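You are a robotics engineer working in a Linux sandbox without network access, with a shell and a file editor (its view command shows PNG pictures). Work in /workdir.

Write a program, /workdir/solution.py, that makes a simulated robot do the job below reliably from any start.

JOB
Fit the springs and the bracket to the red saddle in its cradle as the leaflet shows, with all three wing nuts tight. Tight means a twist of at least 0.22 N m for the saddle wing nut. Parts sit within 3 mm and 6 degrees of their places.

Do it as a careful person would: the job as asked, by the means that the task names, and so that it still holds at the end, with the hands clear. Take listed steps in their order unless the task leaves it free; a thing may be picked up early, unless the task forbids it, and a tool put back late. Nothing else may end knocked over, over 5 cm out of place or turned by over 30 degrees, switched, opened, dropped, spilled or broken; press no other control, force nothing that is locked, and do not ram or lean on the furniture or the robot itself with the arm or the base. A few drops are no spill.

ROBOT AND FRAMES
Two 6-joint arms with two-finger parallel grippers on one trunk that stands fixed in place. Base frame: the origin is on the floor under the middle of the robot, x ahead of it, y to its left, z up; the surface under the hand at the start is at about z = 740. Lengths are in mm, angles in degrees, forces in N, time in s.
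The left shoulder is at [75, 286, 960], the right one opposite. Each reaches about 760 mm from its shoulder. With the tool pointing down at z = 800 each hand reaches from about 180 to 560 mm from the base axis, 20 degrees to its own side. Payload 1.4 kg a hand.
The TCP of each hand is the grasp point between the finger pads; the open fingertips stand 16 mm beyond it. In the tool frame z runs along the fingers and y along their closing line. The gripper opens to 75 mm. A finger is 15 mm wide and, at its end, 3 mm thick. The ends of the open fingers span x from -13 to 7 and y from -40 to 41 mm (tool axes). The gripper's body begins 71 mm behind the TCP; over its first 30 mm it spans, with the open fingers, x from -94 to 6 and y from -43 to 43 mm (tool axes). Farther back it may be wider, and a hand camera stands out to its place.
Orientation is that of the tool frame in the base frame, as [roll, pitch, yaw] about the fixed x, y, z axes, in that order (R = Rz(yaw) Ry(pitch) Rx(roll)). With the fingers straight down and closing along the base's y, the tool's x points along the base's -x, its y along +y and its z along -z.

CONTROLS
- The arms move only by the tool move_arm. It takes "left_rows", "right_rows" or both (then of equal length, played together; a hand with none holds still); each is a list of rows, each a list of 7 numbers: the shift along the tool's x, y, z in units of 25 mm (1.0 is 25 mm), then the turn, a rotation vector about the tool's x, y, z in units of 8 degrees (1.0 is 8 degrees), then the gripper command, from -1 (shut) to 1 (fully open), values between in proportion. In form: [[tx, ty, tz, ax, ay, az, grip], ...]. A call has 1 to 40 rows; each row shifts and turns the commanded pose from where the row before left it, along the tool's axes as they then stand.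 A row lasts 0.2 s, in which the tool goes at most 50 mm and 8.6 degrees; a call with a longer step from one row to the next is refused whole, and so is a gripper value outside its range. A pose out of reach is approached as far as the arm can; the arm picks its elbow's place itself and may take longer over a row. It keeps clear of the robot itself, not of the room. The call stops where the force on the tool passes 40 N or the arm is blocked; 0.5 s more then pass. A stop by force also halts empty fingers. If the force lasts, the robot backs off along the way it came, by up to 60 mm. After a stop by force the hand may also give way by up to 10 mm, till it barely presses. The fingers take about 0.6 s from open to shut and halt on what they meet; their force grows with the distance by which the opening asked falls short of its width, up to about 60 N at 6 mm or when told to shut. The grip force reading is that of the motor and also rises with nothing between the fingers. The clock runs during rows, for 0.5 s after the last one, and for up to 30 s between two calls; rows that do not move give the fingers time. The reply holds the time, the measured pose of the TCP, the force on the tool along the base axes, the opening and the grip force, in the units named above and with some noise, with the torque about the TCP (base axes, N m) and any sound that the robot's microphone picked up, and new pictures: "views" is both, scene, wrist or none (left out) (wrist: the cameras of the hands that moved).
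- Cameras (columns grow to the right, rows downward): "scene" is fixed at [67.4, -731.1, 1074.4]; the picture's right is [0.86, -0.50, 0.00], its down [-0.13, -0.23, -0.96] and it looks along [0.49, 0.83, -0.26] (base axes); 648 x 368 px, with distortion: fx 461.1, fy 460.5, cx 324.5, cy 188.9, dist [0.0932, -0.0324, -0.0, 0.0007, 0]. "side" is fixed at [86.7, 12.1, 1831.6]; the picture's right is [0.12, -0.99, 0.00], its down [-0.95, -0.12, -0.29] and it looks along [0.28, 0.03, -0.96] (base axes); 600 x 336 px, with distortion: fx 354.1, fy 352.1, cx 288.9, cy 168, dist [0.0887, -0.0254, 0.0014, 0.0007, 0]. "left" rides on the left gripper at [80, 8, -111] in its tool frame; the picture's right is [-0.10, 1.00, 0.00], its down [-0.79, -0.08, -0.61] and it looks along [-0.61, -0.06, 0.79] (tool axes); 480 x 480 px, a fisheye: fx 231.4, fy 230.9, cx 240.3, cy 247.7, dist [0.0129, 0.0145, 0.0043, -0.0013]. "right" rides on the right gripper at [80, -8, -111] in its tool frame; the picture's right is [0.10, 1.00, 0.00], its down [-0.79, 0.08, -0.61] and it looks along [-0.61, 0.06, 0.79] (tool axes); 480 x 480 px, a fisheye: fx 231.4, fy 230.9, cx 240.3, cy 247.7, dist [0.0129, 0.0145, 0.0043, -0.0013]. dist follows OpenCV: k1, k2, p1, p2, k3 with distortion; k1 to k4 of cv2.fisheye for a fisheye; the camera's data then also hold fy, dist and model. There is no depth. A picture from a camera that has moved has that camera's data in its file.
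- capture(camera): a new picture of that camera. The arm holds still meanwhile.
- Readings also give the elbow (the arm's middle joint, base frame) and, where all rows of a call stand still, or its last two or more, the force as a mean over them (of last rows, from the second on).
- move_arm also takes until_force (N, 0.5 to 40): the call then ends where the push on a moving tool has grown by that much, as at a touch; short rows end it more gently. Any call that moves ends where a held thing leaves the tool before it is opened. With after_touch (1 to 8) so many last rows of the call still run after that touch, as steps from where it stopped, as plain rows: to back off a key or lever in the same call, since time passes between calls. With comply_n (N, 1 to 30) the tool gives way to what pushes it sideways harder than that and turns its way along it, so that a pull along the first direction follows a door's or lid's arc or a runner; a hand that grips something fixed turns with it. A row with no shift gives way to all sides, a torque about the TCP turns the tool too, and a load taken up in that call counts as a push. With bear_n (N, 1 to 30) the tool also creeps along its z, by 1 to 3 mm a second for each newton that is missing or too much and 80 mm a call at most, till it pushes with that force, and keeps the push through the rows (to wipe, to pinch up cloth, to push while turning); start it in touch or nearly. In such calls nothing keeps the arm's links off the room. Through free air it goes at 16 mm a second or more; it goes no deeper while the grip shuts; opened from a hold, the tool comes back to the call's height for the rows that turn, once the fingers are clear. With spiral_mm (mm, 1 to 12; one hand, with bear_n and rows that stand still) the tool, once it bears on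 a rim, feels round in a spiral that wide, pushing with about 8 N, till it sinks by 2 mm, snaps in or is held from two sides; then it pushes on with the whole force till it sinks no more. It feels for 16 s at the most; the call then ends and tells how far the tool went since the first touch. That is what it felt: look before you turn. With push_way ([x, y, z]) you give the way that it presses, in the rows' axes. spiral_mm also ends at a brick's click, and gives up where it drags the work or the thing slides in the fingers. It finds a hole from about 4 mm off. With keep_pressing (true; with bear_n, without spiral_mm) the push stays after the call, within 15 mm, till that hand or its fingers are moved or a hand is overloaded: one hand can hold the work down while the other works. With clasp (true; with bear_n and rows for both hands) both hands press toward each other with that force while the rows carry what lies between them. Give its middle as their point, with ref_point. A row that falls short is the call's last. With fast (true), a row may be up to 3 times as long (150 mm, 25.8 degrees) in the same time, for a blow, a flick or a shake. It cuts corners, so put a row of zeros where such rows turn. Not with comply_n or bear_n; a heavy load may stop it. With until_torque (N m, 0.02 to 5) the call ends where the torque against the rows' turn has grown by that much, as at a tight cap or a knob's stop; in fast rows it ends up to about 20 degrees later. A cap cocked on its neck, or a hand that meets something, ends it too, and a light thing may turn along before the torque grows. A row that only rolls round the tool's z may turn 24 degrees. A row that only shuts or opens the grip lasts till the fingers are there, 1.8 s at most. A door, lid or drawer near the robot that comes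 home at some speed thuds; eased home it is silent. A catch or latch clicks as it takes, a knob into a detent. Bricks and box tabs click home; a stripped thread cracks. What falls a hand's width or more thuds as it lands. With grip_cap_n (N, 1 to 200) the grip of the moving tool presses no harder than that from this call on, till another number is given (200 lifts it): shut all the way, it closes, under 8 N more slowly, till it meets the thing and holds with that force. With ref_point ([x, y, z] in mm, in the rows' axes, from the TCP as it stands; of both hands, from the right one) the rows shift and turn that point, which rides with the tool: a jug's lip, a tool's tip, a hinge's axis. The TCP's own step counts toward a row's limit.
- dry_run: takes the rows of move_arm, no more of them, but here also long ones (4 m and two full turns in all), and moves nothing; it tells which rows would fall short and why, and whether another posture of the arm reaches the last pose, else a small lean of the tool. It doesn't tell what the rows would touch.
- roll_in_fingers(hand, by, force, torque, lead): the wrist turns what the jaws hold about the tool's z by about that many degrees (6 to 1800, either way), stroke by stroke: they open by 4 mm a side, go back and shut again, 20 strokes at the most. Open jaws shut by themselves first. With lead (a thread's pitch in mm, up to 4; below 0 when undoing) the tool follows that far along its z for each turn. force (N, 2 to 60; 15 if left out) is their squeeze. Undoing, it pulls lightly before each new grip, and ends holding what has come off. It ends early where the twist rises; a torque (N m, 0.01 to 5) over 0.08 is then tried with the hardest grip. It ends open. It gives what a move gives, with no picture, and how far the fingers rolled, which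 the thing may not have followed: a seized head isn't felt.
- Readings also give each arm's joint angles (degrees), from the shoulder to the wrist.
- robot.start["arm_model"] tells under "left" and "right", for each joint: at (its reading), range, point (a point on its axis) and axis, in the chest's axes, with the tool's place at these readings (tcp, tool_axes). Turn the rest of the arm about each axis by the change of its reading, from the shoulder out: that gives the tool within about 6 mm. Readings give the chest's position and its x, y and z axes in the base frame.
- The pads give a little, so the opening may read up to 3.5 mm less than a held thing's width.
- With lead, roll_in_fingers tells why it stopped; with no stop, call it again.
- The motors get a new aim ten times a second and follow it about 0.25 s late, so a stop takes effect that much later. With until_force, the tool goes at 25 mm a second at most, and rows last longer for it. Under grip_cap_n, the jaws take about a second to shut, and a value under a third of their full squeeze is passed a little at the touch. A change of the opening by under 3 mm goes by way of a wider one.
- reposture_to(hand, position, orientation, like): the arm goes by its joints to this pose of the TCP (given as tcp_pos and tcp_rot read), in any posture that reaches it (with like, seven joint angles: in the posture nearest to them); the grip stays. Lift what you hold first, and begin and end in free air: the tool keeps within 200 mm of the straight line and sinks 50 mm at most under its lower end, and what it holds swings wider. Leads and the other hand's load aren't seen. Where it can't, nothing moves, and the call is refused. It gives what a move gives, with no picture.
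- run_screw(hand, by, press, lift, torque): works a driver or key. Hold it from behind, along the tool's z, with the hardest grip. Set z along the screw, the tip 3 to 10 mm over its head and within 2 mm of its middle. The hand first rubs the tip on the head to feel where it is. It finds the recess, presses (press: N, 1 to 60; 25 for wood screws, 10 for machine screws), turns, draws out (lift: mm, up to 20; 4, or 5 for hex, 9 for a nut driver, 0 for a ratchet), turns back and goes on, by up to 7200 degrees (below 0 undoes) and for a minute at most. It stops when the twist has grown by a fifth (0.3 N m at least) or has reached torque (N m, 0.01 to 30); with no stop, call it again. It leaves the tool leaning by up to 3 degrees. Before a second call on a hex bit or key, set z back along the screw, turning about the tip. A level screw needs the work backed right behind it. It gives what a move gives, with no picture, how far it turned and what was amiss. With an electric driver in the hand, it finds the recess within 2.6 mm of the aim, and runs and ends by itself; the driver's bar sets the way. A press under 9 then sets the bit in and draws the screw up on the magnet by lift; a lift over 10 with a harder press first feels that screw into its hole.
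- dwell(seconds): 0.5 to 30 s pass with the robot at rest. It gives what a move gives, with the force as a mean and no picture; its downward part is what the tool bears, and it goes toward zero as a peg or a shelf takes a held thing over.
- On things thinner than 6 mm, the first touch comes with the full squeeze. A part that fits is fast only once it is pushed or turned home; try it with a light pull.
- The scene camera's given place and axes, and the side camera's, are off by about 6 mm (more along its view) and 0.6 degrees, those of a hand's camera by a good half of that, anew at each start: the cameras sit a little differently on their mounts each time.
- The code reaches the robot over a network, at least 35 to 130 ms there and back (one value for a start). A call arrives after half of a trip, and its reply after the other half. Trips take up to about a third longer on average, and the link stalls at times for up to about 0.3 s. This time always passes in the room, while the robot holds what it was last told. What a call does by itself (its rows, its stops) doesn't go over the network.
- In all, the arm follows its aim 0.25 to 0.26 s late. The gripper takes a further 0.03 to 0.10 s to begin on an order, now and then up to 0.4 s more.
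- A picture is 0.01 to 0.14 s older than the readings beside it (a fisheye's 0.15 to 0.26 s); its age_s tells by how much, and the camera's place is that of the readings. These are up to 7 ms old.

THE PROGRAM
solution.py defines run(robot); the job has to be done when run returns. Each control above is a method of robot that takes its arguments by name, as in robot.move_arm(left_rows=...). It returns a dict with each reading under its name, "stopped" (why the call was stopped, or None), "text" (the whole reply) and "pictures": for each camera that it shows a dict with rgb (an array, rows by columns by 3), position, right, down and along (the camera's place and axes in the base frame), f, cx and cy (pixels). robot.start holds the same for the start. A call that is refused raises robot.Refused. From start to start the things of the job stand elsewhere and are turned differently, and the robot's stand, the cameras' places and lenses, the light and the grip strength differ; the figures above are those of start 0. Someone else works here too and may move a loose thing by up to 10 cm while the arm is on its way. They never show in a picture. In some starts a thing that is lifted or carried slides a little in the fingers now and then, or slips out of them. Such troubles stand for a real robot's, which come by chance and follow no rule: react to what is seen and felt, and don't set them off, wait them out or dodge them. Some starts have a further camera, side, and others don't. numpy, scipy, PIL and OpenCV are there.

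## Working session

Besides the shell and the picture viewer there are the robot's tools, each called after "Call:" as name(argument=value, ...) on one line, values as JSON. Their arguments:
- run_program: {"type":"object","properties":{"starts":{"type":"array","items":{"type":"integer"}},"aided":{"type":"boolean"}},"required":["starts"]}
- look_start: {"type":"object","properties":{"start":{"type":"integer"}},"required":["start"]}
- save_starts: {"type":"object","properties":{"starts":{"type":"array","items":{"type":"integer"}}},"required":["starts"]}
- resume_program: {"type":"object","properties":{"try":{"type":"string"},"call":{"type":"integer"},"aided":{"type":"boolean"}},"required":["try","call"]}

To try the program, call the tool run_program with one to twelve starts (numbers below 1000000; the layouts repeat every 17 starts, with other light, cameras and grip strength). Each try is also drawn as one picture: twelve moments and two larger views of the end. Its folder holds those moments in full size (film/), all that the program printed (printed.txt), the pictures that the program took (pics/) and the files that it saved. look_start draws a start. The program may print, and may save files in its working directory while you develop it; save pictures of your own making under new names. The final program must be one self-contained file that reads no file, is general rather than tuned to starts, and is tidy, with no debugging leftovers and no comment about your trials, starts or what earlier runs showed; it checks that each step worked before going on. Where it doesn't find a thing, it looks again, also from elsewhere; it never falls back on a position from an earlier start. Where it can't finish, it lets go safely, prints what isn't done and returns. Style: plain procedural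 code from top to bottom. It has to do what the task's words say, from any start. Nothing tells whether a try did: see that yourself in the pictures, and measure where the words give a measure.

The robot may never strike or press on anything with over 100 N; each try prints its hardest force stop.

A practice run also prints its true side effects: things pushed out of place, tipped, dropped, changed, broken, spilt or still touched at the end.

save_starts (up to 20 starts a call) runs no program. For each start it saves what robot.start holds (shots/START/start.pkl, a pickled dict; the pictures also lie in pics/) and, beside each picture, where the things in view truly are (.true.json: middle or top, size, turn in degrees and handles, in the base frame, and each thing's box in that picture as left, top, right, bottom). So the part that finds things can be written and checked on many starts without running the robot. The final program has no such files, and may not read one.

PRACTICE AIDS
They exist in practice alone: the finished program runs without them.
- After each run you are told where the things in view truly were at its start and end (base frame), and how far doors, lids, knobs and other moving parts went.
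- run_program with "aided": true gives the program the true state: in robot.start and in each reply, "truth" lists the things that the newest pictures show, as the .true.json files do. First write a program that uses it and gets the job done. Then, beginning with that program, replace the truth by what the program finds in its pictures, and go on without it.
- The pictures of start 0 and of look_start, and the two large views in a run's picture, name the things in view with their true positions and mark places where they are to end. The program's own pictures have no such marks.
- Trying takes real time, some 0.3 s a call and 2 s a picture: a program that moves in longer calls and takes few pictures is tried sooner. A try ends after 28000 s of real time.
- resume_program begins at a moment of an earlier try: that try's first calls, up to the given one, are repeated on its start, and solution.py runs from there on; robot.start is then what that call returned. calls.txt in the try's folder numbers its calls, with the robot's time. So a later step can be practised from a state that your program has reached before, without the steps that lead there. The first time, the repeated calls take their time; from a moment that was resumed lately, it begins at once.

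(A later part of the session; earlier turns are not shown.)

```bash
cd /workdir; cat src/30_*.py src/40_*.py src/45_*.py
```

```text
# ---------------------------------------------------------------- the saddle and the bench round it
# The saddle's frame lies on the floor under its middle, with the nose toward -y.

TABLE_TOP, BOARD_TOP, CRADLE_TOP, PAN_TOP, RIM_TOP, STUD_TOP = 740.0, 749.0, 752.0, 758.0, 769.0, 822.0
TABLE_FRONT, TABLE_BACK, WALL = -191.0, 318.0, 340.0
SADDLE_CIRCLES = [(60.7, 94.3), (-116.7, 39.8)]
STUDS = np.array([[58.0, 61.5], [-58.0, 61.5], [0.0, -123.5]])
PEGS = [(0, -162)] + [(side * x, y) for x, y in ((45, -130), (103, 59), (43, 152)) for side in (-1, 1)]
# Blocks as (x from, x to, y from, y to, top): the cradle, the parts board and its three ridges.
BLOCKS = [(-111, 111, -178, 178, CRADLE_TOP), (-147, 171, -405, -214, BOARD_TOP)] + [
    (-64, -34, y - 4, y + 4, 757.0) for y in (-373.5, -309.5, -245.5)]
# Room left to the neighbouring jobs, and the leaflets, which lean back from LEAFLET_FOOT.
NEIGHBOURS = [(-45, 5, -549, -499, 815), (-15, 130, -770, -620, 900), (-80, 100, -900, -790, 800),
              (-152, -38, 438, 750, 805), (0, 170, 458, 545, 950), (-35, 450, 600, 750, 1020)]
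LEAFLETS, LEAFLET_FOOT = [(-211, 211), (-900, -481)], 128.0
MAP_LOW, MAP_HIGH = np.array([-350.0, -900.0]), np.array([450.0, 750.0])

bench = {"stacks": [PAN_TOP] * 3}


def saddle_rim(count=90):
    """Points round the saddle's rim, and their outward directions."""
    (rear, big), (nose, small) = SADDLE_CIRCLES
    lean = np.arcsin((big - small) / (rear - nose))
    back, front = np.linspace(-lean, np.pi + lean, count // 2), np.linspace(np.pi + lean, 2 * np.pi - lean, count // 6)
    share = np.linspace(0, 1, count // 6 + 2)[1:-1]
    turn = np.r_[back, 0 * share + back[-1], front, 0 * share + front[-1]]
    blend = np.r_[0 * back, share, 0 * front + 1, 1 - share]
    outward = np.c_[np.cos(turn), np.sin(turn), 0 * turn]
    centres = np.c_[0 * blend, rear + blend * (nose - rear), 0 * blend + RIM_TOP]
    return centres + outward * (big + blend * (small - big))[:, None], outward


def saddle_outline(eye):
    points, outward = saddle_rim()
    far = (unit(points - eye) * outward).sum(1) > -0.05
    return [(points[far], np.cross(UP, outward[far]), outward[far], "red")]


def map_bench():
    """Height maps of the fixed things, 1 mm a cell, in the saddle's frame: as they are, and a little shrunk."""
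    x, y, heights = np.moveaxis(np.float32(level_grid(MAP_LOW, MAP_HIGH, TABLE_TOP)), 2, 0)
    heights = np.ascontiguousarray(heights)
    heights[(x < TABLE_FRONT) | (x > TABLE_BACK)] = 0
    heights[x > WALL] = 1100
    for x0, x1, y0, y1, top in BLOCKS + NEIGHBOURS:
        heights[(x >= x0) & (x <= x1) & (y >= y0) & (y <= y1)] = top
    for y0, y1 in LEAFLETS:
        sheet = (x >= LEAFLET_FOOT) & (y >= y0) & (y <= y1)
        heights[sheet] = np.minimum(TABLE_TOP + 4 + 1.72 * (x[sheet] - LEAFLET_FOOT), 1010)
    rim = np.int32(saddle_rim()[0][:, :2] - MAP_LOW + 0.5)[:, ::-1]
    cv2.fillConvexPoly(heights, rim, PAN_TOP)
    cv2.polylines(heights, [rim], True, RIM_TOP, 4)
    for x, y in np.int32(np.array(PEGS) - MAP_LOW):
        cv2.circle(heights, (y, x), 7, RIM_TOP + 1, -1)
    bench.update(heights=heights, ground=cv2.erode(np.maximum(heights, TABLE_TOP), np.ones((5, 5))))


def height_at(points, heights=None):
    cells = np.clip(local(bench["frame"], points)[..., :2], MAP_LOW, MAP_HIGH - 1) - MAP_LOW + 0.5
    return (bench["heights"] if heights is None else heights)[cells[..., 0].astype(int), cells[..., 1].astype(int)]


def place_shape(polygon, votes, grid, least):
    """The pose on the floor at which the votes are highest within the polygon and lowest round it."""
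    step, pose = grid[1, 0, 0] - grid[0, 0, 0], None
    for yaw in range(0, 360, 4):
        shape = np.zeros((81, 81), np.float32)
        cv2.fillPoly(shape, [np.int32((polygon @ rot(yaw * UP)[:2, :2].T)[:, ::-1] / step + 40.5)], 1)
        border = cv2.dilate(shape, np.ones((11, 11))) - shape
        score = cv2.filter2D(np.float32(votes), -1, (shape / shape.sum() - border / border.sum()) / 2)
        if score.max() > least:
            least, pose = score.max(), (grid.reshape(-1, 3)[score.argmax()] * [1, 1, 0], rot(yaw * UP))
    return pose


def find_saddle(pictures):
    """The saddle's rough pose: where its shape best covers the red in the pictures, or None."""
    grid = level_grid([0, -700], [900, 800], RIM_TOP - 8, 5.0)
    votes, seen = 0.0, 0.2
    for picture in pictures:
        pixels = project(picture, grid)
        red, green, blue = np.moveaxis(colours(picture, pixels) + 0.02, 2, 0)
        weight = sample(picture["open"], pixels, cv2.INTER_NEAREST) * unit(grid - picture["camera"][0])[..., 2] ** 2
        votes = votes + 10 * weight * np.where((red > 1.4 * green) & (red * blue > 1.35 * green ** 2), 1, -1)
        seen = seen + 10 * weight
    return place_shape(saddle_rim()[0][:, :2], votes / seen, grid, 0.4)


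# ---------------------------------------------------------------- the parts' shapes
# A part's frame lies in the middle of its underside, as fitted. Its round body is a list of tubes:
# (inner radius, outer radius below, outer radius above, z from, z to).

TUBES = {"pad": [(4.4, 16, 16, 0, 7), (4.4, 9.5, 9.5, 7, 10.5), (4.4, 9.5, 7.3, 10.5, 13)],
         "spring": [(10.5, 14, 14, 0, 40)],
         "spacer": [(10.3, 13, 13, 0, 43)],
         "cup": [(4.4, 7.3, 9.5, 0, 2.5), (4.4, 9.5, 9.5, 2.5, 7), (4.4, 15.5, 15.5, 7, 10)],
         "bracket": [(9, 11.2, 11.2, 4, 74)],
         "washer": [(4.5, 11, 11, 0, 2)],
         "nut": [(3.9, 8.5, 7.15, 0, 11)],
         "stud": [(0, 4, 4, -20, -1), (0, 4, 3, -1, 0)]}
WING = np.array([(7.5, 3.3), (15, 6.5), (19.5, 10), (20.5, 21), (18.5, 23), (14, 23), (11.5, 20.5), (7, 11)])
WING_THICKNESS, PLATE_THICKNESS = 3.8, 4.0
POST = np.array([0.0, -8.5])
PLATE = np.array([(15, -130), (15, 55), (74, 55), (74, 85), (-74, 85), (-74, 55), (-15, 55), (-15, -130)], float)

TWO_WAY = ("spring", "spacer", "washer")
COUNTS = {"pad": 3, "spring": 2, "spacer": 1, "cup": 2, "bracket": 1, "washer": 3, "nut": 3}

# The known parts, each with its kind and pose; one that is fitted also names its stud.
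parts = []


def within(polygon, u, v):
    inside = np.zeros(np.shape(u), bool)
    for (u0, v0), (u1, v1) in zip(polygon, np.roll(polygon, 1, axis=0)):
        if v0 != v1:
            inside ^= ((v0 > v) != (v1 > v)) & (u < u0 + (v - v0) * (u1 - u0) / (v1 - v0))
    return inside


def solid(kind, points):
    x, y, z = np.moveaxis(points, -1, 0)
    r = np.hypot(x, y)
    inside = np.zeros(r.shape, bool)
    for hole, below, above, z0, z1 in TUBES[kind]:
        inside |= (z >= z0) & (z <= z1) & (r >= hole) & (r <= below + (z - z0) / (z1 - z0) * (above - below))
    if kind == "nut":
        inside |= (np.abs(y) < WING_THICKNESS / 2) & within(WING, np.abs(x), z)
    if kind == "bracket":
        holes = np.any([np.hypot(x - u, y - v) < 5 for u, v in STUDS - POST], axis=0)
        inside |= (z >= 0) & (z <= PLATE_THICKNESS) & within(PLATE, x, y) & ~holes
    return inside


def circle(count):
    turn = np.arange(count) * 2 * np.pi / count
    return np.c_[np.cos(turn), np.sin(turn), 0 * turn]


@cache
def skin(kind, spacing):
    """Points all over a part's surface."""
    points = []
    for hole, below, above, z0, z1 in TUBES[kind]:
        corners = [(hole, z0), (below, z0), (above, z1), (hole, z1)]
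        for r, z in np.vstack([corners, polyline(corners + corners[:1], spacing)[0]]):
            points.append(r * circle(int(6.3 * r / spacing) + 4) + z * UP)
    if kind in ("nut", "bracket"):
        polygon = WING if kind == "nut" else PLATE
        flat = level_grid(polygon.min(0), polygon.max(0), 0, spacing).reshape(-1, 3)[:, :2]
        flat = np.vstack([flat[within(polygon, *flat.T)], polygon, polyline([*polygon, polygon[0]], spacing)[0]])
        if kind == "nut":
            points += [np.insert(flat * [side, 1], 1, y * WING_THICKNESS / 2, axis=1)
                       for side in (-1, 1) for y in np.linspace(-1, 1, int(WING_THICKNESS / spacing) + 2)]
            points.append(below * circle(24) + z1 * UP)
        else:
            points += [np.insert(flat, 2, z, axis=1) for z in (0, PLATE_THICKNESS)]
    return np.vstack(points)


def height_of(kind):
    return WING[:, 1].max() if kind == "nut" else TUBES[kind][-1][4]


def middle(part):
    return apply(part["pose"], UP * height_of(part["kind"]) / 2)


def part_outline(kind, eye):
    """The edges of a part that show from eye: a dark part's contour, and a metal part's rims too."""
    channel = {"pad": "dark", "bracket": "dark"}.get(kind, "colour")
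    edges = []
    for hole, below, above, z0, z1 in TUBES[kind]:
        for r, z, face in ((below, z0, -1), (above, z1, 1)):
            ring = circle(int(2 * r) + 8)
            sight = unit(eye - r * ring - z * UP)
            end_shows = face * sight[:, 2] > 0
            side_shows = (sight * (ring + UP * (below - above) / (z1 - z0))).sum(1) > 0
            rim = end_shows & (channel == "colour") & (kind != "stud")
            keep = rim | ((end_shows != side_shows) & (channel == "dark" or z1 - z0 > 3 or kind == "stud"))
            edges.append(np.c_[r * ring + z * UP, np.cross(UP, ring), ring + 0.3 * face * UP, rim][keep])
            ring = circle(int(2 * hole) + 8)
            if rim.all() and face * sight[0, 2] > 0.3:
                edges.append(np.c_[hole * ring + z * UP, np.cross(UP, ring), 0.3 * face * UP - ring, ring[:, 2] + 1])
        for side in (-1, 1) if z1 - z0 > 3 and np.hypot(*eye[:2]) > 0.25 * abs(eye[2]) else ():
            out = rot(UP * side * np.degrees(np.arccos(min(1, below / np.hypot(*eye[:2]))))) @ unit(eye * [1, 1, 0])
            points, tangents = polyline([below * out + z0 * UP, above * out + z1 * UP], 2.5)
            edges.append(np.c_[points, tangents, 0 * points + out, 0 * points[:, 0]])
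    if kind == "nut":
        for side in (-1, 1):
            points, tangents = polyline(np.insert(WING * [side, 1], 1, 0, axis=1), 2.5)
            out = side * np.cross([0, 1, 0], tangents)
            face = -np.sign(((eye - points) * out).sum(1) * eye[1])[:, None] * np.array([0, 1, 0])
            edges.append(np.c_[points + face * WING_THICKNESS / 2, tangents, out + face, 0 * points[:, 0]])
    if kind == "bracket":
        lines = [polyline(np.insert([*PLATE, PLATE[0]], 2, 0, axis=1), 5)]
        lines += [(5 * circle(12) + [*(hole - POST), 0], np.cross(circle(12), UP)) for hole in STUDS]
        for points, tangents in lines:
            out = np.cross(tangents, UP)
            face = -np.sign(((eye - points) * out).sum(1))[:, None] * UP
            edges.append(np.c_[points + (face + UP) * PLATE_THICKNESS / 2, tangents, out + face, 0 * points[:, 0]])
    points, tangents, outward, rim = np.split(np.vstack(edges), [3, 6, 9], axis=1)
    steps = np.r_[0.3, 0.7, np.arange(1.2, 110 if kind == "bracket" else 45, 1.2)]
    sight = unit(eye - points)[:, None] * steps[:, None]
    beside = (points + 0.5 * unit(outward))[:, None]
    keep = ~solid(kind, beside + sight).any(1) & ((rim[:, 0] > 0) | ~solid(kind, beside - sight).any(1))
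    keep &= ~solid(kind, points + 0.2 * outward * [-1, -1, 1]) | (rim[:, 0] == 0)
    return [(points[keep], tangents[keep], outward[keep], channel)]


def map_obstacles(without=(0, 0), wary=False):
    """Bring the height maps up to date: with every thing as it is, and with every thing widened.
    What stands at the place without is left out; wary allows for parts that are not known."""
    heights = bench["heights"].copy()
    spared = local(bench["frame"], [*without[:2], 0])[:2]
    for stud in STUDS[np.linalg.norm(STUDS - spared, axis=1) > 8]:
        cv2.circle(heights, np.int32(stud - MAP_LOW + 0.5)[::-1].tolist(), 4, STUD_TOP, -1)
    for part in parts:
        if np.linalg.norm(local(bench["frame"], part["pose"][0])[:2] - spared) > 8:
            points = local(bench["frame"], apply(part["pose"], skin(part["kind"], 0.8)))
            cells = np.int32(np.clip(points[:, :2], MAP_LOW, MAP_HIGH - 1) - MAP_LOW + 0.5)
            np.maximum.at(heights, tuple(cells.T), np.float32(points[:, 2]))
    if wary:
        y = np.arange(MAP_LOW[1], MAP_HIGH[1])
        heights = np.maximum(heights, np.float32(TABLE_TOP + np.where((y < -430) | (y > 170), 75, 53)))
    bench["near"] = cv2.dilate(heights, np.ones((5, 5)))
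    bench["wide"] = cv2.dilate(heights, cv2.getStructuringElement(cv2.MORPH_ELLIPSE, (23, 23)))


# ---------------------------------------------------------------- finding parts in pictures

# Each kind's map of evidence, and how much a wood-like look counts against it: steel mirrors the wood.
LOOKS = {"pad": (0, 0.4), "cup": (1, 0.3), "spring": (2, 0.8), "spacer": (2, 0.15), "washer": (2, 1.0),
         "nut": (2, 0.12), "bracket": (3, 1.0), "any": (3, 1.0)}
PATCH_STEP = 1.5


def evidence(picture):
    """Maps that are positive where the picture shows something black, brass, steel or any of these,
    negative where it shows the wood or the saddle, and zero where the background is unknown."""
    if "evidence" not in picture:
        size = picture["open"].shape
        pixels = np.stack(np.meshgrid(np.arange(1.5, size[1], 4), np.arange(1.5, size[0], 4)), axis=-1)
        ground = height_at(on_level(picture, pixels, TABLE_TOP + 5))
        tall = cv2.dilate(bench["heights"], np.ones((11, 11)))
        for z in np.arange(TABLE_TOP, picture["camera"][0][2], 25):
            ground[height_at(on_level(picture, pixels, z), tall) > max(z, RIM_TOP + 2)] = 0
        ground = cv2.resize(ground, size[::-1], interpolation=cv2.INTER_NEAREST)
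        known = cv2.erode(picture["open"] * (ground > 0), np.ones((5, 5))) > 0
        light = cv2.dilate(ground, np.ones((15, 15))) > TABLE_TOP
        shades = np.log(picture["smooth"] / np.float32(255 * 128) + 0.04)
        warmth, green = shades @ np.float32([1, 0, -1]), shades @ np.float32([-0.7, 1, -0.3])
        maps = np.zeros((*size, 4), np.float32)
        for region in (known & light, known & ~light):
            wood = region & (ground < PAN_TOP) & (green > -0.15)
            if wood.sum() > 500:
                greener = green[region] - np.median(green[wood])
                odd = np.maximum(1 - warmth[region] / np.median(warmth[wood]), 0) / 0.25 + greener / 0.04 - 1.3
                black = (np.median(shades[wood, 1]) - shades[region, 1] - 0.45) / 0.15
                brass = (greener - 0.075) / 0.025
                looks = np.c_[np.maximum(black, -0.3), brass, np.minimum(-brass, np.maximum(-black, 0.4)), odd]
                maps[region] = np.minimum(looks, odd[:, None])
        picture["evidence"] = np.int16(100 * np.clip(maps, -1, 1))
    return picture["evidence"]


def likeness(picture, kind, points):
    value = sample(evidence(picture), project(picture, points))[..., LOOKS[kind][0]] / np.float32(100)
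    return np.maximum(value, LOOKS[kind][1] * value)


def silhouette(picture, part):
    mask = np.zeros_like(picture["open"])
    pixels = np.int32(np.clip(project(picture, apply(part["pose"], skin(part["kind"], 0.8))) + 0.5, 0, len(mask) - 1))
    mask[pixels[:, 1], pixels[:, 0]] = 1
    return cv2.morphologyEx(mask, cv2.MORPH_CLOSE, np.ones((3, 3)))


def explain(pictures, part):
    """Take a known part out of the pictures' evidence."""
    for picture in pictures:
        maps, covered = evidence(picture), cv2.dilate(silhouette(picture, part), np.ones((5, 5))) > 0
        maps[covered & (maps[..., 3] > 0)] = 0


def best_views(pictures, place, count=6):
    """The nearest pictures that show the place, from as many sides as can be."""
    ring = place + 20 * circle(12)
    sights = np.array([place - picture["camera"][0] for picture in pictures])
    shown = np.array([(likeness(picture, "any", ring) != 0).mean() for picture in pictures])
    merit, chosen = (shown > 0.3) * shown / np.linalg.norm(sights, axis=1), []
    while len(chosen) < count and merit.max() > 0:
        chosen.append(merit.argmax())
        merit *= np.minimum(1, 0.6 + angle(sights, sights[chosen[-1]]) / 50)
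        merit[chosen[-1]] = 0
    return [pictures[i] for i in chosen]


@cache
def attitudes(kind):
    """The orientations in which a loose part may lie, the upright ones first."""
    found = []
    for tilt in np.arange(0, 91 if kind in TWO_WAY else 181, 22.5):
        for heading in np.linspace(0, 360, int(15.5 * np.sin(np.radians(tilt))) + 1, endpoint=False):
            found += [rot(heading * UP) @ rot([0, tilt, 0]) @ rot(spin * UP)
                      for spin in range(0, 180, 180 if kind != "nut" else 30 if tilt else 15)]
    return np.array(found)


@cache
def filling(kind):
    """Points all through a part, a little short of its surface."""
    points = np.moveaxis(np.mgrid[-21:21.1:1.2, -21:21.1:1.2, 1:height_of(kind):1.3], 0, 3).reshape(-1, 3)
    return points[solid(kind, points[:, None] + 0.35 * np.vstack([np.eye(3), -np.eye(3)])).all(1)]


def resting_heights(bodies, spots):
    """How high the middle of each body lies when it is lowered onto the bench at each spot."""
    ground = height_at(spots.mean(0) + level_grid([-64, -64], [65, 65], 0), bench["ground"])
    if np.ptp(ground) == 0:
        return np.tile(ground.max() - bodies[..., 2].min(1), (len(spots), 1))
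    cells = np.int32(np.round(bodies[..., :2])) @ [129, 1]
    return np.array([(ground.ravel()[cells + start] - bodies[..., 2]).max(1)
                     for start in np.int32(np.round(spots - spots.mean(0))[:, :2] + 64) @ [129, 1]])


def match_shape(kind, place, views, turns, reach):
    """For each spot within reach of the place and each orientation: where the part's middle would
    rest, and the area of its silhouette that looks like it."""
    centre = UP * height_of(kind) / 2
    flat = level_grid(place[:2] - reach, place[:2] + reach + 1, 0, 2.0).reshape(-1, 3)
    heights = resting_heights((skin(kind, 5) - centre) @ np.swapaxes(turns, 1, 2), flat)
    spots = np.float32(flat[:, None] + (heights[..., None] if reach else place[2]) * UP)
    bodies = np.float32(filling(kind) - centre) @ np.float32(np.swapaxes(turns, 1, 2))
    half, origin = int(np.linalg.norm(bodies[0], axis=1).max() * 1.15 / PATCH_STEP) + 1, spots.mean((0, 1), float)
    gain = 0.0
    for view in views:
        sight = origin - view["camera"][0]
        axes = swing(UP, sight)

        def cells(offsets, limit):
            u, v, depth = np.moveaxis(offsets @ np.float32(axes / [PATCH_STEP, PATCH_STEP, np.linalg.norm(sight)]), 2, 0)
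            row, column = (np.int32(np.clip(w / (1 + depth), -limit, limit) + (limit + 0.5)) for w in (u, v))
            return row * (2 * limit + 1) + column

        side = PATCH_STEP * (half + reach)
        patch = likeness(view, kind, origin + level_grid([-side] * 2, [side + 1] * 2, 0, PATCH_STEP) @ axes.T)
        shapes = np.zeros((len(turns), (2 * half + 1) ** 2), np.float32)
        np.put_along_axis(shapes, cells(bodies, half), 1, axis=1)
        windows = np.lib.stride_tricks.sliding_window_view(patch, (2 * half + 1,) * 2).reshape(-1, shapes.shape[1])
        gain = gain + np.take_along_axis(windows @ shapes.T, cells(spots - np.float32(origin), reach), axis=0)
    return spots, gain * PATCH_STEP ** 2 / len(views)


def tilt_of(part):
    tilt = angle(part["pose"][1][:, 2], UP)
    return min(tilt, 180 - tilt) if part["kind"] in TWO_WAY else tilt


def toppled(kind, pose, floor):
    """The pose in which the part comes to rest on a level floor."""
    if angle(pose[1][:, 2], UP) < 30:
        return np.r_[pose[0][:2], floor], swing(pose[1][:, 2], UP) @ pose[1]
    centre, turn = UP * height_of(kind) / 2, pose[1]
    body = skin(kind, 3) - centre
    for step in np.repeat([4, 2, 1], [12, 3, 3]):
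        turn = max([turn] + [rot(step * way) @ turn for way in circle(12)], key=lambda t: (body @ t[2]).min())
    return np.r_[apply(pose, centre)[:2], floor - (body @ turn[2]).min()] - turn @ centre, turn


def refine(kind, pose, views, floor=None):
    """The part fitted to the edges in the pictures: at rest on a level floor, or else leaning on a step."""
    spread = [3, 3, 1.5, 10, 10, 10]
    if floor:
        pose, spread = toppled(kind, pose, floor), [3, 3, 1e-3, 1e-3, 1e-3, 10]
    pose, support = fit_pose(partial(part_outline, kind), pose, views, spread, [5, 4, 3, 2, 1.5])
    if kind in TWO_WAY and pose[1][2, 2] < 0:
        pose = compose(pose, (height_of(kind) * UP, rot([180, 0, 0])))
    return {"kind": kind, "pose": pose, "support": support, "floor": floor}


def likely_area(part, views):
    return match_shape(part["kind"], middle(part), views, part["pose"][1][None], 0)[1].item()


def prior(part):
    """How likely a part is to lie like this: it has to rest on the bench, and most stand upright."""
    body = apply(part["pose"], skin(part["kind"], 3))
    gaps = body[:, 2] - height_at(body)
    feet = np.float32(body[gaps < 2.5, :2])
    if len(feet) < 3 or cv2.pointPolygonTest(cv2.convexHull(feet), middle(part)[:2], True) < -2:
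        return 0.7
    return np.interp(tilt_of(part), [0.1, 1, 125, 150], [1.2, 1, 1, 0.8])


def roughness(part, views):
    """How much the brightness varies along a tube: a spring's coils show, the spacer is smooth."""
    lines = apply(part["pose"], (9 * circle(16))[:, None] + np.arange(4, 37, 1.5)[:, None] * UP)
    shades = [np.log(colours(view, project(view, lines))[..., 2] + 0.1) for view in views]
    return np.median(np.abs(np.diff(shades, 2, axis=2)))


def identify(place, kinds, pictures):
    """The part, of one of these kinds, that the pictures show near the place, or None."""
    views, guesses, found = best_views(pictures, place), [], []
    for kind in kinds if len(views) > 1 else ():
        turns = attitudes(kind)
        spots, gain = match_shape(kind, place, views, turns, 14)
        upright = turns[:, 2, 2] > 0.999
        for spot, turn in {np.unravel_index(choice.argmax(), gain.shape) for choice in (gain, gain * upright)}:
            pose = spots[spot, turn] - turns[turn][:, 2] * height_of(kind) / 2, turns[turn]
            guesses.append((gain[spot, turn] * (1 + 0.2 * upright[turn]), kind, pose))
    guesses.sort(key=lambda guess: -guess[0])
    for gain, kind, pose in guesses[:5]:
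        if gain > max(50, 0.7 * guesses[0][0]):
            body = apply(pose, skin(kind, 3))
            ground = height_at(body, bench["ground"])
            floors = [ground[(body[:, 2] - ground).argmin()]]
            if np.ptp(height_at(body[body[:, 2] < ground + 12, None] + 2 * circle(4))) > 1:
                floors.append(None)
            found += [refine(kind, pose, views, floor) for floor in floors]
    for part in found:
        if part["kind"] in ("spring", "spacer"):
            kind = "spring" if roughness(part, views) > 0.016 else "spacer"
            part.update(refine(kind, part["pose"], views, part["floor"]))
        part["area"] = likely_area(part, views)
        part["merit"] = part["area"] * (0.3 + part["support"]) * prior(part)
    best = max(found, key=lambda part: part["merit"], default=None)
    if best is None or best["support"] < 0.17 or best["area"] < 30:
        return None
    return dict(best, rough=roughness(best, views))


def find_bracket(pictures):
    """A list with the bracket, empty if the pictures don't show it."""
    grid = level_grid(bench["frame"][0][:2] - 280, bench["frame"][0][:2] + [300, 600], TABLE_TOP + PLATE_THICKNESS, 4.0)
    votes, seen = np.zeros(grid.shape[:2]), 0.05
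    for picture in pictures:
        odd = likeness(picture, "bracket", grid)
        weight = (200 / np.linalg.norm(grid - picture["camera"][0], axis=2)) ** 4
        votes, seen = votes + weight * odd, seen + weight * (odd != 0)
    pose = place_shape(PLATE, votes / seen, grid, 0.55)
    if pose is None:
        return []
    part = refine("bracket", pose, best_views(pictures, pose[0] + TABLE_TOP * UP, 3), TABLE_TOP)
    return [dict(part, checked=True)] if part["support"] > 0.25 else []


def find_parts(pictures, kinds, near=None):
    """All the parts of these kinds that the pictures show, anywhere or near a place."""
    flat = apply(bench["frame"], level_grid([TABLE_FRONT, -620], [TABLE_BACK, 440], 0, 3.0))
    flat[..., 2] = height_at(flat)
    layers = np.array([flat + z * UP for z in (3, 12, 38)])
    untried, found = np.tile((flat[..., 2] > 0) & (flat[..., 2] <= PAN_TOP), (3, 1, 1)), []
    if near is not None:
        untried &= np.linalg.norm((flat - near)[..., :2], axis=2) < 130
    while untried.any():
        places, votes, seen = layers[untried], 0.0, 0.3
        for picture in pictures:
            odd = likeness(picture, "any", places)
            weight = 200 / np.linalg.norm(places - picture["camera"][0], axis=1)
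            votes, seen = votes + weight ** 2 * odd, seen + weight ** 2 * (odd != 0)
        filled = np.zeros(untried.shape, np.float32)
        filled[untried] = np.maximum(votes / seen, 0) * (seen > 1)
        untried &= filled > 0
        mass = cv2.GaussianBlur(np.moveaxis(filled, 0, 2), (0, 0), 2.5)
        if mass.max() < 0.12:
            break
        row, column, layer = np.unravel_index(mass.argmax(), mass.shape)
        place = layers[layer, row, column]
        part = identify(place, kinds, pictures)
        untried &= np.linalg.norm(layers - place, axis=3) > 12
        if part:
            found.append(part)
            explain(pictures, part)
    return found
```

```bash
cd /workdir; cat src/50_*.py src/60_*.py
```

```text
# ---------------------------------------------------------------- moving an arm
# "aim" is the commanded posture. A moving joint trails it by FRICTION degrees; a joint that is
# held back pushes with STIFFNESS N m for each further degree.

FRICTION = np.array([0.3, 0.55, 0.38, 0.33, 0.33, 0.33])
STIFFNESS = np.radians([80.0, 80, 80, 10, 10, 10])
PARKED = {"left": np.array([35.0, -10, 95, 75, 0, 0]), "right": np.array([-35.0, -10, 95, 75, 0, 0])}
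STRETCHED_ELBOW = 45.0


def take_readings(reply):
    for hand in HANDS:
        axes = Rotation.from_euler("xyz", reply[hand + "_tcp_rot"], degrees=True).as_matrix()
        arms[hand].update(q=inverse(hand, (np.array(reply[hand + "_tcp_pos"]), axes)),
                          angles=list(reply[hand + "_joint angles"]), width=reply[hand + "_gripper_width"],
                          force=np.array(reply[hand + "_wrist_force"]), torque=np.array(reply[hand + "_wrist_torque"]))


def joints(hand):
    arm = arms[hand]
    return arm["q"] - arm["error"][12:18] * arm["slack"]


def tool_pose(hand, q=None):
    return true_tool(hand, joints(hand) if q is None else q, 0, arms[hand]["error"])


def posture(hand, pose):
    """The joint angles that truly put the tool at this pose."""
    error = arms[hand]["error"]
    q = inverse(hand, shifted(pose, -error[24:])) - error[:6]
    return q - error[6:12] * gravity_torque(hand, q - error[6:12] * gravity_torque(hand, q))


def joint_room(hand, poses):
    """How many degrees the joints are from their limits, for a pose or a stack of them."""
    error = arms[hand]["error"]
    q = inverse(hand, shifted(poses, -error[24:])) - error[:6]
    return np.minimum(q - JOINT_LOW, JOINT_HIGH - q).min(-1)


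def reset_aim(robot, hand):
    """Command the pose where the arm stands, so that its aim is known again."""
    arm = arms[hand]
    arm["aim"] = np.clip(arm["q"], JOINT_LOW, JOINT_HIGH)
    position, axes = forward(hand, arm["aim"])
    try:
        take_readings(robot.reposture_to(hand=hand, position=position.tolist(), like=arm["angles"],
                                         orientation=Rotation.from_matrix(axes).as_euler("xyz", degrees=True).tolist()))
    except robot.Refused:
        arm["aim"] = arm["q"]


def track_slack(arm, start, aims):
    """Follow each motor through its backlash, on its way from start to where it is read now."""
    motors = [start]
    for aim in aims:
        motors.append(np.clip(motors[-1], aim - FRICTION / 2, aim + FRICTION / 2))
    steps = np.diff(motors, axis=0)
    shares = np.abs(steps) + 1e-6
    for step in steps + (arm["q"] - motors[-1]) * shares / shares.sum(0):
        arm["slack"] = np.clip(arm["slack"] + step / np.maximum(arm["error"][12:18], 0.02), -1, 1)


def play(robot, hand, path, opening=None, **options):
    """Command the postures of the path, one row each, with more rows where a step is too long."""
    arm = arms[hand]
    arm["opening"] = arm["opening"] if opening is None else opening
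    grip = float(np.clip(2 * arm["opening"] / FULL_OPENING - 1, -1, 1))
    rows, aims, pose, todo = [], [arm["aim"]], forward(hand, arm["aim"]), list(path)
    while todo:
        following = forward(hand, todo[0])
        shift, turn = local(pose, following[0]), rotvec(pose[1].T @ following[1])
        pieces = int(max(np.linalg.norm(shift) / 49, np.linalg.norm(turn) / 8.5)) + 1
        if pieces > 1:
            todo[:1] = np.linspace(aims[-1], todo[0], pieces + 1)[1:]
            continue
        rows.append([float(v) for v in (*shift / 25, *turn / 8, grip)])
        aims.append(todo.pop(0))
        pose = following
    for first in range(0, len(rows), 40):
        start = arm["q"]
        reply = robot.move_arm(**{hand + "_rows": rows[first:first + 40]}, **options)
        take_readings(reply)
        if reply["stopped"] or "out of reach" in reply["text"]:
            reset_aim(robot, hand)
            return False
        track_slack(arm, start, aims[first + 1:first + 41])
        arm["aim"] = aims[min(first + 40, len(rows))]
    return True


def set_fingers(robot, hand, opening, **options):
    play(robot, hand, [arms[hand]["aim"]] * 2, opening, **options)
    return arms[hand]["width"]


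def jacobian(hand, q):
    """How far the TCP goes for one radian of each joint."""
    (tcp, _), points, axes = chain(hand, q)
    return np.cross(axes, tcp - points)


def leaning(hand, q, force):
    """How far the joints' aims have to lead for the tool to push with this force."""
    return jacobian(hand, q) @ force / 1000 / STIFFNESS


def follow(robot, hand, poses, push=np.zeros(3), opening=None, **options):
    """Take the tool through the poses, one row each, with each joint's aim leading by its friction.
    push is the force for the tool to exert, throughout or at each pose."""
    trailing, path = joints(hand), []
    for pose, force in zip(poses, np.broadcast_to(push, (len(poses), 3))):
        q = posture(hand, pose)
        trailing = np.clip(trailing, q - 0.3, q + 0.3)
        path.append(q + FRICTION * np.tanh((q - trailing) / 0.12) + leaning(hand, q, force))
    return play(robot, hand, np.clip(path, JOINT_LOW - 2, JOINT_HIGH + 2), opening, **options)


def straight(start, goal, speed):
    """Poses along a straight line, slowing down toward its end."""
    shift, turn = goal[0] - start[0], rotvec(goal[1] @ start[1].T)
    count = int(max(np.linalg.norm(shift), 2 * np.linalg.norm(turn)) / (0.13 * speed)) + 2
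    return [(start[0] + t * shift, rot(t * turn) @ start[1]) for t in np.sin(np.linspace(0, np.pi / 2, count + 1)[1:])]


def glide(robot, hand, goal, speed=50.0, **options):
    return follow(robot, hand, straight(tool_pose(hand), goal, speed), **options)


def settle(robot, hand, goal, within=1.0):
    """Glide to the pose, then take out what is left of the level error with the three big joints."""
    arm = arms[hand]
    glide(robot, hand, goal, 40)
    for _ in range(3):
        miss = goal[0] - tool_pose(hand)[0]
        if np.linalg.norm(miss[:2]) < within:
            break
        slopes = np.radians(jacobian(hand, arm["q"])[:3]) * [1, 1, 0.3]
        step = np.r_[np.linalg.solve(slopes @ slopes.T + 0.3 * np.eye(3), slopes @ (miss * [1, 1, 0.3])), 0, 0, 0]
        way, lead = np.sign(step) * (np.abs(step) > 0.06), arm["aim"] - arm["q"]
        play(robot, hand, [arm["q"] + np.where(way, 0.8 * step + way * np.maximum(way * lead, 0.8 * FRICTION), lead / 2)])


def relax(robot, hand, push=np.zeros(3), opening=None):
    """Stay in place, and push with no more than this force."""
    return play(robot, hand, [arms[hand]["q"] + leaning(hand, arms[hand]["q"], push)], opening)


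def take_picture(robot, hand):
    arm = arms[hand]
    if arm["q"][2] < STRETCHED_ELBOW:
        take_readings(robot.dwell(seconds=1))
    shot = robot.capture(camera=hand)["pictures"][hand]
    return make_picture(hand, shot, arm["q"], arm["slack"], arm["width"])


@cache
def tool_points(width):
    """Points on the ends of the fingers, and points on the rest of the hand and its camera."""
    heights, front, back, thick = np.array(FINGER_SECTIONS[::-1]).T

    def fingers(levels, spacing):
        return [(x, side * (width / 2 + y), z) for z in levels for side in (-1, 1)
                for rear in [np.interp(z, heights, back)] for y in (0, np.interp(z, heights, thick))
                for x in np.linspace(rear, np.interp(z, heights, front), int((6 - rear) / spacing) + 2)]

    body = [(x, y, z) for x in np.linspace(-94, 8, 6) for y in np.linspace(-50, 50, 6) for z in (-68, -100)]
    camera = [(80 + 19 * np.sin(a), y, -111 + 19 * np.cos(a)) for a in np.arange(-1.2, 3, 0.6) for y in (-18, 0, 18)]
    bar = [(x, y, -125) for x in (20, 40, 60) for y in (-15, 15)]
    return np.array(fingers((TIP, 12, 7, 1, -6, -14), 5)), np.array(fingers((-28, -44, -60), 18) + body + camera + bar)


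def clearance(poses, width, load=None):
    """For a stack of tool poses: the least height of the fingers' ends and the load over the things
    on the bench, and that of the rest of the hand."""
    ends, rest = tool_points(width)
    gaps = []
    for points, heights in ((ends if load is None else np.vstack([ends, load]), "near"), (rest, "wide")):
        places = poses[0][:, None] + points @ np.swapaxes(poses[1], 1, 2)
        gaps.append((places[..., 2] - height_at(places, bench[heights])).min(1))
    return gaps


def stack(poses):
    return np.array([pose[0] for pose in poses]), np.array([pose[1] for pose in poses])


def raised(hand, q, by):
    """The posture with the hand lifted from the shoulder by about so much."""
    points = chain(hand, q)[1]
    lift = np.degrees(by / np.linalg.norm(points[3] - points[1]))
    return np.clip(q + lift * np.array([0, -1, 0, 0.8, 0, 0]), JOINT_LOW, JOINT_HIGH)


def route(hand, goal, width):
    """The corners of the lowest path to the posture that stays well clear of the things on the bench."""
    start, held = arms[hand]["aim"], arms[hand]["held"]
    ends, rest = tool_points(width)
    points = np.vstack([ends[::3], rest] + ([apply(held["hold"], skin(held["kind"], 8))] if held else []))

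    def gaps(a, b):
        path = np.linspace(a, b, int(np.abs(b - a).max() / 1.5) + 2)
        places = np.array([apply(tool_pose(hand, q), points) for q in path])
        return (places[..., 2] - height_at(places, bench["wide"])).min(1)

    lifts = (0, 25, 50, 80, 120, 170)
    ways_out = [[raised(hand, q, by) for by in lifts] for q in (start, goal)]
    dips = [[min(gap.min() - min(gap[0] - 2, 12), 0) for gap in map(partial(gaps, ways[0]), ways)] for ways in ways_out]
    best = None
    for first, second in sorted(np.ndindex(len(lifts), len(lifts)), key=sum):
        corners = [start, ways_out[0][first], ways_out[1][second], goal]
        margin = min(12 + np.abs(goal - start).max(), 32)
        spare = min(gaps(*corners[1:3]).min() - margin, 0) + dips[0][first] + dips[1][second]
        if best is None or spare > best[0] + 1:
            best = spare, corners
        if spare >= 0:
            break
    return best[1]


def paced(hand, corners):
    """Rows that speed up and slow down smoothly from each corner to the next."""
    path = []
    for a, b in zip(corners, corners[1:]):
        length = max(np.abs(b - a).max() / 5.5, np.linalg.norm(forward(hand, b)[0] - forward(hand, a)[0]) / 35)
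        length *= np.interp(min(a[2], b[2]), [JOINT_LOW[2], STRETCHED_ELBOW], [2.5, 1])
        if length > 0.01:
            steps = np.minimum(np.hanning(int(length) + 4)[1:-1], 0.6)
            path += list(a + np.outer(np.cumsum(steps) / steps.sum(), b - a))
    return path + [corners[-1]] * 2


def travel(robot, hand, goal, opening=None):
    """Go to a posture through free air, after the other arm has made room."""
    other = HANDS[hand == "left"]
    if np.abs(arms[other]["aim"] - PARKED[other]).max() > 3:
        play(robot, other, paced(other, route(other, PARKED[other], arms[other]["width"])))
    corners = route(hand, goal, max(arms[hand]["width"], opening or 0))
    return play(robot, hand, paced(hand, corners), opening)


# ---------------------------------------------------------------- planning grips and placings
# A hold is a part's pose in the frame of the tool.

# The band of each part that the fingers take, as (radius, z from, z to).
BANDS = {"pad": (16, 0, 7), "spring": (14, 18, 40), "spacer": (13, 21, 43), "cup": (15.5, 7, 10),
         "bracket": (11.2, 46, 74), "washer": (11, 0, 2), "nut": (8.5, 1, 11)}
# The height of each part's underside when it is fitted, and the tilt from which it falls back upright.
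SEATS = {"pad": 758, "spring": 765, "spacer": 765, "cup": 798, "bracket": 808, "washer": 812, "nut": 814}
STEADY = {"pad": 40, "spring": 12, "spacer": 12, "cup": 20, "bracket": 4, "washer": 50, "nut": 26}
TILTS = np.arange(-55, 76, 2.5)
HOVER = 30.0
NOSE = 2
NUT_START, NUT_OPENING, PITCH = 70, 62, 1.25
RAKE = 55


def stud_top(stud):
    return apply(bench["saddle"], [*STUDS[stud], STUD_TOP])


def reach_to(hand, places):
    return np.linalg.norm((places - BASE[hand])[..., :2], axis=-1)


def heading_to(hand, place):
    return np.degrees(np.arctan2(*(place - BASE[hand])[1::-1]))


def nearest_hand(place):
    return min(HANDS, key=lambda hand: reach_to(hand, place))


def pinches(kind, closing):
    """The ways to pinch a part along about this line of its own frame: the line that the part
    offers, half its width there, and points midway between the places that the fingers meet."""
    radius, low, high = BANDS[kind]
    across, height = unit(closing * [1, 1, 0]), height_of(kind)
    band, wing = (np.outer(np.linspace(*span, 5), UP) for span in ((low, high), (13, 22)))
    found = [(across, radius, band)] if kind != "nut" or abs(across[0]) < 0.2 else []
    if kind in ("spring", "spacer"):
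        found.append((UP, height / 2, (radius - 2) * circle(8) + height / 2 * UP))
    if kind == "nut":
        found += [(np.eye(3)[0], WING[:, 0].max(), wing)]
        found += [(np.eye(3)[1], WING_THICKNESS / 2, wing[-1:] + [x, 0, 0]) for x in (-16, 16)]
    return [(line * np.sign(line @ closing), half, points) for line, half, points in found if abs(line @ closing) > 0.91]


def depth_in_fingers(poses, points):
    """For a stack of tool poses: how far inside the finger's face the best of the points lies."""
    x, _, z = np.moveaxis((points - poses[0][:, None]) @ poses[1], 2, 0)
    _, front, back, _ = FINGER_SECTIONS[0]
    return np.minimum(np.minimum(TIP - z, front - x), 0.77 * (x - back) + 0.64 * (TIP - z)).max(1)


def ease(hand, poses, rise):
    """A score of how easily the arm takes these poses and rises from them; below 0 it cannot."""
    room = np.minimum(joint_room(hand, poses), joint_room(hand, shifted(poses, rise * UP)))
    return np.minimum(room - 1, 0.5 + 0.1 * np.minimum(room, 25))


def comfort(hand, poses, opening, rise, overlap):
    """A score of each of a stack of tool poses: -inf if the arm can't take it, if the hand meets
    something, or if the fingertips go deeper into something than by the overlap."""
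    score = ease(hand, poses, rise)
    near = score > 0
    ends, rest = clearance((poses[0][near], poses[1][near]), opening)
    score[near] += np.where((ends > -overlap) & (rest > 3), 0.1 * np.minimum(rest, 20) + 0.1 * np.minimum(ends, 0), -np.inf)
    return np.where(near, score, -np.inf)


def fingers_at(place, yaw, tilts):
    """A stack of tool poses with the fingers closing level and their lowest point at the place."""
    axes = rot(yaw * UP) @ np.array([pointing(0, tilt) for tilt in tilts])
    tips = np.c_[5.6 * np.clip(tilts / 40, -1.15, 1), 0 * tilts, 0 * tilts + TIP]
    return place - (axes @ tips[..., None])[..., 0], axes


def grips(part, hand):
    """The ways to take the part, best first, and of those that give the same hold only the best."""
    kind, pose, found = part["kind"], part["pose"], {}
    for yaw in np.arange(0, 360, 5.0) + yaw_of(pose):
        ahead, closing, _ = rot(yaw * UP).T
        for line, half, points in pinches(kind, closing @ pose[1]):
            line, points = pose[1] @ line, apply(pose, points)
            centre, skew = points.mean(0), angle(line, closing)
            opening = round(2 * half + 14 + 0.4 * skew)
            aligned = turned(pose, rotvec(swing(line, closing)), centre)
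            shallow = points[:, 2].max() - centre[2] - 5
            for way, offset in enumerate((-9 * UP, shallow * UP, 3 * ahead - 9 * UP, -3 * ahead - 9 * UP)):
                poses = fingers_at(centre + offset, yaw, TILTS)
                if joint_room(hand, poses).max() < 0:
                    continue
                ends, rest = clearance(poses, opening)
                lift = np.maximum(np.where(ends < 2, -ends, 0), 4 - rest)
                poses = shifted(poses, np.outer(lift, UP))
                depth = np.minimum(*(depth_in_fingers(poses, points + side * half * line) for side in (-1, 1)))
                easy = ease(hand, poses, HOVER + 5)
                score = (np.minimum(depth, 5.5) + easy + 0.1 * np.minimum(rest + lift, 20)
                         - 0.04 * np.abs(TILTS - 5) - 0.2 * skew - 0.5 * (way > 0))
                for i in np.flatnonzero((depth > 1.2) & (easy > 0)):
                    tool = poses[0][i], poses[1][i]
                    hold = compose(invert(tool), aligned)
                    key = (*np.round(hold[0] / 3), *np.round(hold[1][:, 0 if kind == "bracket" else 2] * 30), half, i)
                    if key not in found or score[i] > found[key]["score"]:
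                        found[key] = {"hand": hand, "tool": tool, "hold": hold, "opening": opening, "width": 2 * half,
                                      "touch": ends[i] + lift[i] < 0.1, "score": score[i]}
    return sorted(found.values(), key=lambda grip: -grip["score"])


def threading(kind, hold):
    """How a held part is tipped to catch a stud: its hole, its low side and the angle, in its own frame."""
    if kind == "bracket":
        return np.r_[STUDS[NOSE] - POST, 0], np.array([0.0, -1, 0]), 14.0
    toward_wrist = local(hold, -TOOL) + 8 * hold[1][0]
    low = unit(np.cross(UP, hold[1][1]))
    return np.zeros(3), low * np.sign(low @ toward_wrist), 17.0 * (kind in ("pad", "cup", "washer"))


def tipped(pose, hole, low, by):
    return turned(pose, by * pose[1] @ np.cross(UP, low), apply(pose, hole))


def fitting(hand, kind, hold, opening, stud):
    """The score of the best way to fit a part that is held so, and the part's pose on the stud's top."""
    if kind == "bracket":
        tops = stack([compose(bench["saddle"], (np.r_[POST, STUD_TOP], np.eye(3)))])
    else:
        tops = stack([(stud_top(stud), rot(yaw * UP)) for yaw in range(0, 360, 10)])
    top = np.zeros(3), np.eye(3)
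    moves = [top, tipped(top, *threading(kind, hold)), shifted(top, (max(SEATS[kind], 765) - STUD_TOP) * UP)]
    if kind == "nut":
        moves = [(top[0], rot(-share * NUT_START * UP)) for share in (0, 0.5, 1)]
    score = np.inf
    for move in moves:
        tool = compose(move, invert(hold))
        score = np.minimum(score, comfort(hand, (tops[0] + tops[1] @ tool[0], tops[1] @ tool[1]), opening, 22, 7))
        if score.max() < 0:
            break
    best = score.argmax()
    return score[best] - 0.08 * angle(hold[1][:, 2], [-0.1, 0, -1]), (tops[0][best], tops[1][best])


def free_spots(kind, hands):
    """(score, place) of some level, open places on the bench that are handy for one of these hands."""
    grid = apply(bench["frame"], level_grid([TABLE_FRONT - 10, -500], [TABLE_BACK, 440], 0, 4.0))
    grid[..., 2] = height_at(grid, bench["near"])
    size, room = 125 if kind == "bracket" else 22, np.full(grid.shape[:2], -np.inf)
    for level in (TABLE_TOP, BOARD_TOP):
        flat, clear = (4 * cv2.distanceTransform(np.uint8(np.abs(grid[..., 2] - level) < step), cv2.DIST_L2, 5)
                       for step in (1, 13))
        room = np.where(flat > size, 0.1 * np.minimum(flat - size, 14) + 0.05 * np.minimum(clear, 70), room)
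    spots = []
    for hand in hands:
        score = room - np.maximum(np.abs(reach_to(hand, grid) - 400) - 70, 0) / 25
        for _ in range(4):
            best = np.unravel_index(score.argmax(), score.shape)
            if np.isfinite(score[best]):
                spots.append((room[best] - max(abs(reach_to(hands[0], grid[best]) - 400) - 70, 0) / 25, grid[best]))
                score[np.linalg.norm(grid - grid[best], axis=2) < 45] = -np.inf
    return spots


def releases(kind, hold, opening):
    """(score, tilt of the tool, height of the part's middle) of the best ways to set a held part down."""
    ups = np.array([pointing(0, tilt)[2] for tilt in TILTS])
    centre = apply(hold, height_of(kind) / 2 * UP)
    body, ends, rest = (((centre - points) @ ups.T).max(0) for points in (apply(hold, skin(kind, 5)), *tool_points(opening)))
    height = np.max([body, ends - 1, rest + 4], axis=0)
    tilt = angle(ups, hold[1][:, 2])
    tilt = np.minimum(tilt, 180 - tilt) if kind in TWO_WAY else tilt
    score = -np.where(tilt < STEADY[kind], 5 * tilt / STEADY[kind], 12 + 0.1 * tilt + 0.5 * body) - 0.7 * (height - body)
    score[height - body > 9] = -np.inf
    return [(score[i], TILTS[i], height[i]) for i in np.argsort(-score)[:2] if np.isfinite(score[i])]


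def setting_down(hand, kind, hold, opening, release, spots):
    """The score of the best of the spots for this release, and the tool's pose there."""
    score, tilt, height = release
    axes = np.tile([pointing(yaw, tilt) for yaw in range(0, 360, 15)], (len(spots), 1, 1))
    merit, places = (np.repeat(values, 24, axis=0) for values in zip(*spots))
    poses = places + height * UP - axes @ apply(hold, height_of(kind) / 2 * UP), axes
    merit = merit + comfort(hand, poses, opening, HOVER + 15, 2)
    if kind == "bracket":
        merit -= angle(axes @ hold[1][:, 0], bench["saddle"][1][:, 0]) / 20
    return score + merit.max(), (poses[0][merit.argmax()], axes[merit.argmax()])


def staging(kind, ways, stud):
    """Of these grips, the best for standing the part up within easy reach: (score, grip, tool's pose)."""
    spots = {hand: free_spots(kind, (nearest_hand(stud_top(stud)), hand)) for hand in {grip["hand"] for grip in ways}}
    pairs = [(grip, release) for grip in ways if spots[grip["hand"]]
             for release in releases(kind, grip["hold"], grip["opening"])]
    best = -np.inf, None, None
    for grip, release in sorted(pairs, key=lambda pair: -pair[0]["score"] - pair[1][0])[:150]:
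        if grip["score"] + release[0] + 9 > best[0]:
            score, pose = setting_down(grip["hand"], kind, grip["hold"], grip["opening"], release, spots[grip["hand"]])
            best = max(best, (score + grip["score"], grip, pose), key=lambda plan: plan[0])
    return best


def stands_level(part):
    feet = apply(part["pose"], min(BANDS[part["kind"]][0], 13) * circle(12))
    return tilt_of(part) < 1 and np.abs(height_at(feet) - feet[:, 2]).max() < 2


def plan_for(part, stud, detour):
    """(score, grip, whether the part can go straight on the stud); no grip if the fingers can't take it.
    detour is the cost of setting the part down on the way."""
    kind = part["kind"]
    map_obstacles(part["pose"][0])
    ways = sorted((grip for hand in HANDS for grip in grips(part, hand)), key=lambda grip: -grip["score"])
    score, grip, _ = staging(kind, ways, stud)
    best = score - detour, grip, False
    map_obstacles(stud_top(stud))
    for grip in ways if stands_level(part) else ():
        if grip["score"] + 5 > best[0] and grip["width"] == 2 * BANDS[kind][0]:
            score = grip["score"] + fitting(grip["hand"], kind, grip["hold"], grip["opening"], stud)[0]
            best = max(best, (score, grip, True), key=lambda plan: plan[0])
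    map_obstacles()
    return best


def raking(part):
    """(hand, tool's pose, direction) for dragging a part with the shut fingertips on its top, or None."""
    map_obstacles(part["pose"][0])
    hand = nearest_hand(middle(part))
    top = np.r_[middle(part)[:2], apply(part["pose"], skin(part["kind"], 5))[:, 2].max()]
    if part["kind"] == "nut":
        top[2] = middle(part)[2]
    choices = np.array(list(product(range(-60, 61, 10), range(10, 76, 5), range(-90, 91, 15), range(0, 10, 3))))
    heading, beyond = rot(heading_to(hand, top) * UP), choices[:, 3:]
    axes = heading @ np.array([pointing(*choice[:3]) for choice in choices])
    ahead = unit(axes[:, :, 2] * [1, 1, 0])
    lowest = TIP * axes[:, :, 2] - 6 * np.tanh(5 * axes[:, 2:, 0]) * axes[:, :, 0]
    poses = top + beyond * ahead - lowest, axes
    score = np.min([comfort(hand, shifted(poses, -drag * ahead - 4 * UP), 0, HOVER, 3) for drag in (0, RAKE / 2, RAKE)], 0)
    best = (score + 0.3 * beyond[:, 0] - 0.02 * np.abs(choices[:, 0])).argmax()
    map_obstacles()
    return (hand, (poses[0][best], axes[best]), -ahead[best]) if np.isfinite(score[best]) else None


def over_nut(place, yaw, tilt):
    """The tool's pose with the fingers round a nut whose underside is at the place."""
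    positions, axes = fingers_at(place + 3 * UP, yaw, np.array([tilt]))
    return positions[0], axes[0]


def wrenching(stud):
    """(hand, tilt, least yaw, greatest yaw) with which the nut on this stud is turned in the longest strokes."""
    place, best = stud_top(stud), (-np.inf,)
    map_obstacles(place)
    for hand, tilt in product(HANDS, range(10, 56, 5)):
        yaws = heading_to(hand, place) + np.arange(-180, 181, 5)
        poses = stack([over_nut(np.r_[place[:2], SEATS["nut"]], yaw, tilt) for yaw in yaws])
        score = comfort(hand, poses, NUT_OPENING, HOVER + 8, 3)
        for stroke in (90, 180):
            worst = np.lib.stride_tricks.sliding_window_view(score, stroke // 5 + 1).min(1)
            least = yaws[worst.argmax()]
            best = max(best, (worst.max() + stroke / 60 - 0.03 * abs(tilt - 15), hand, tilt, least, least + stroke))
    map_obstacles()
    return best[1:] if np.isfinite(best[0]) else None
```

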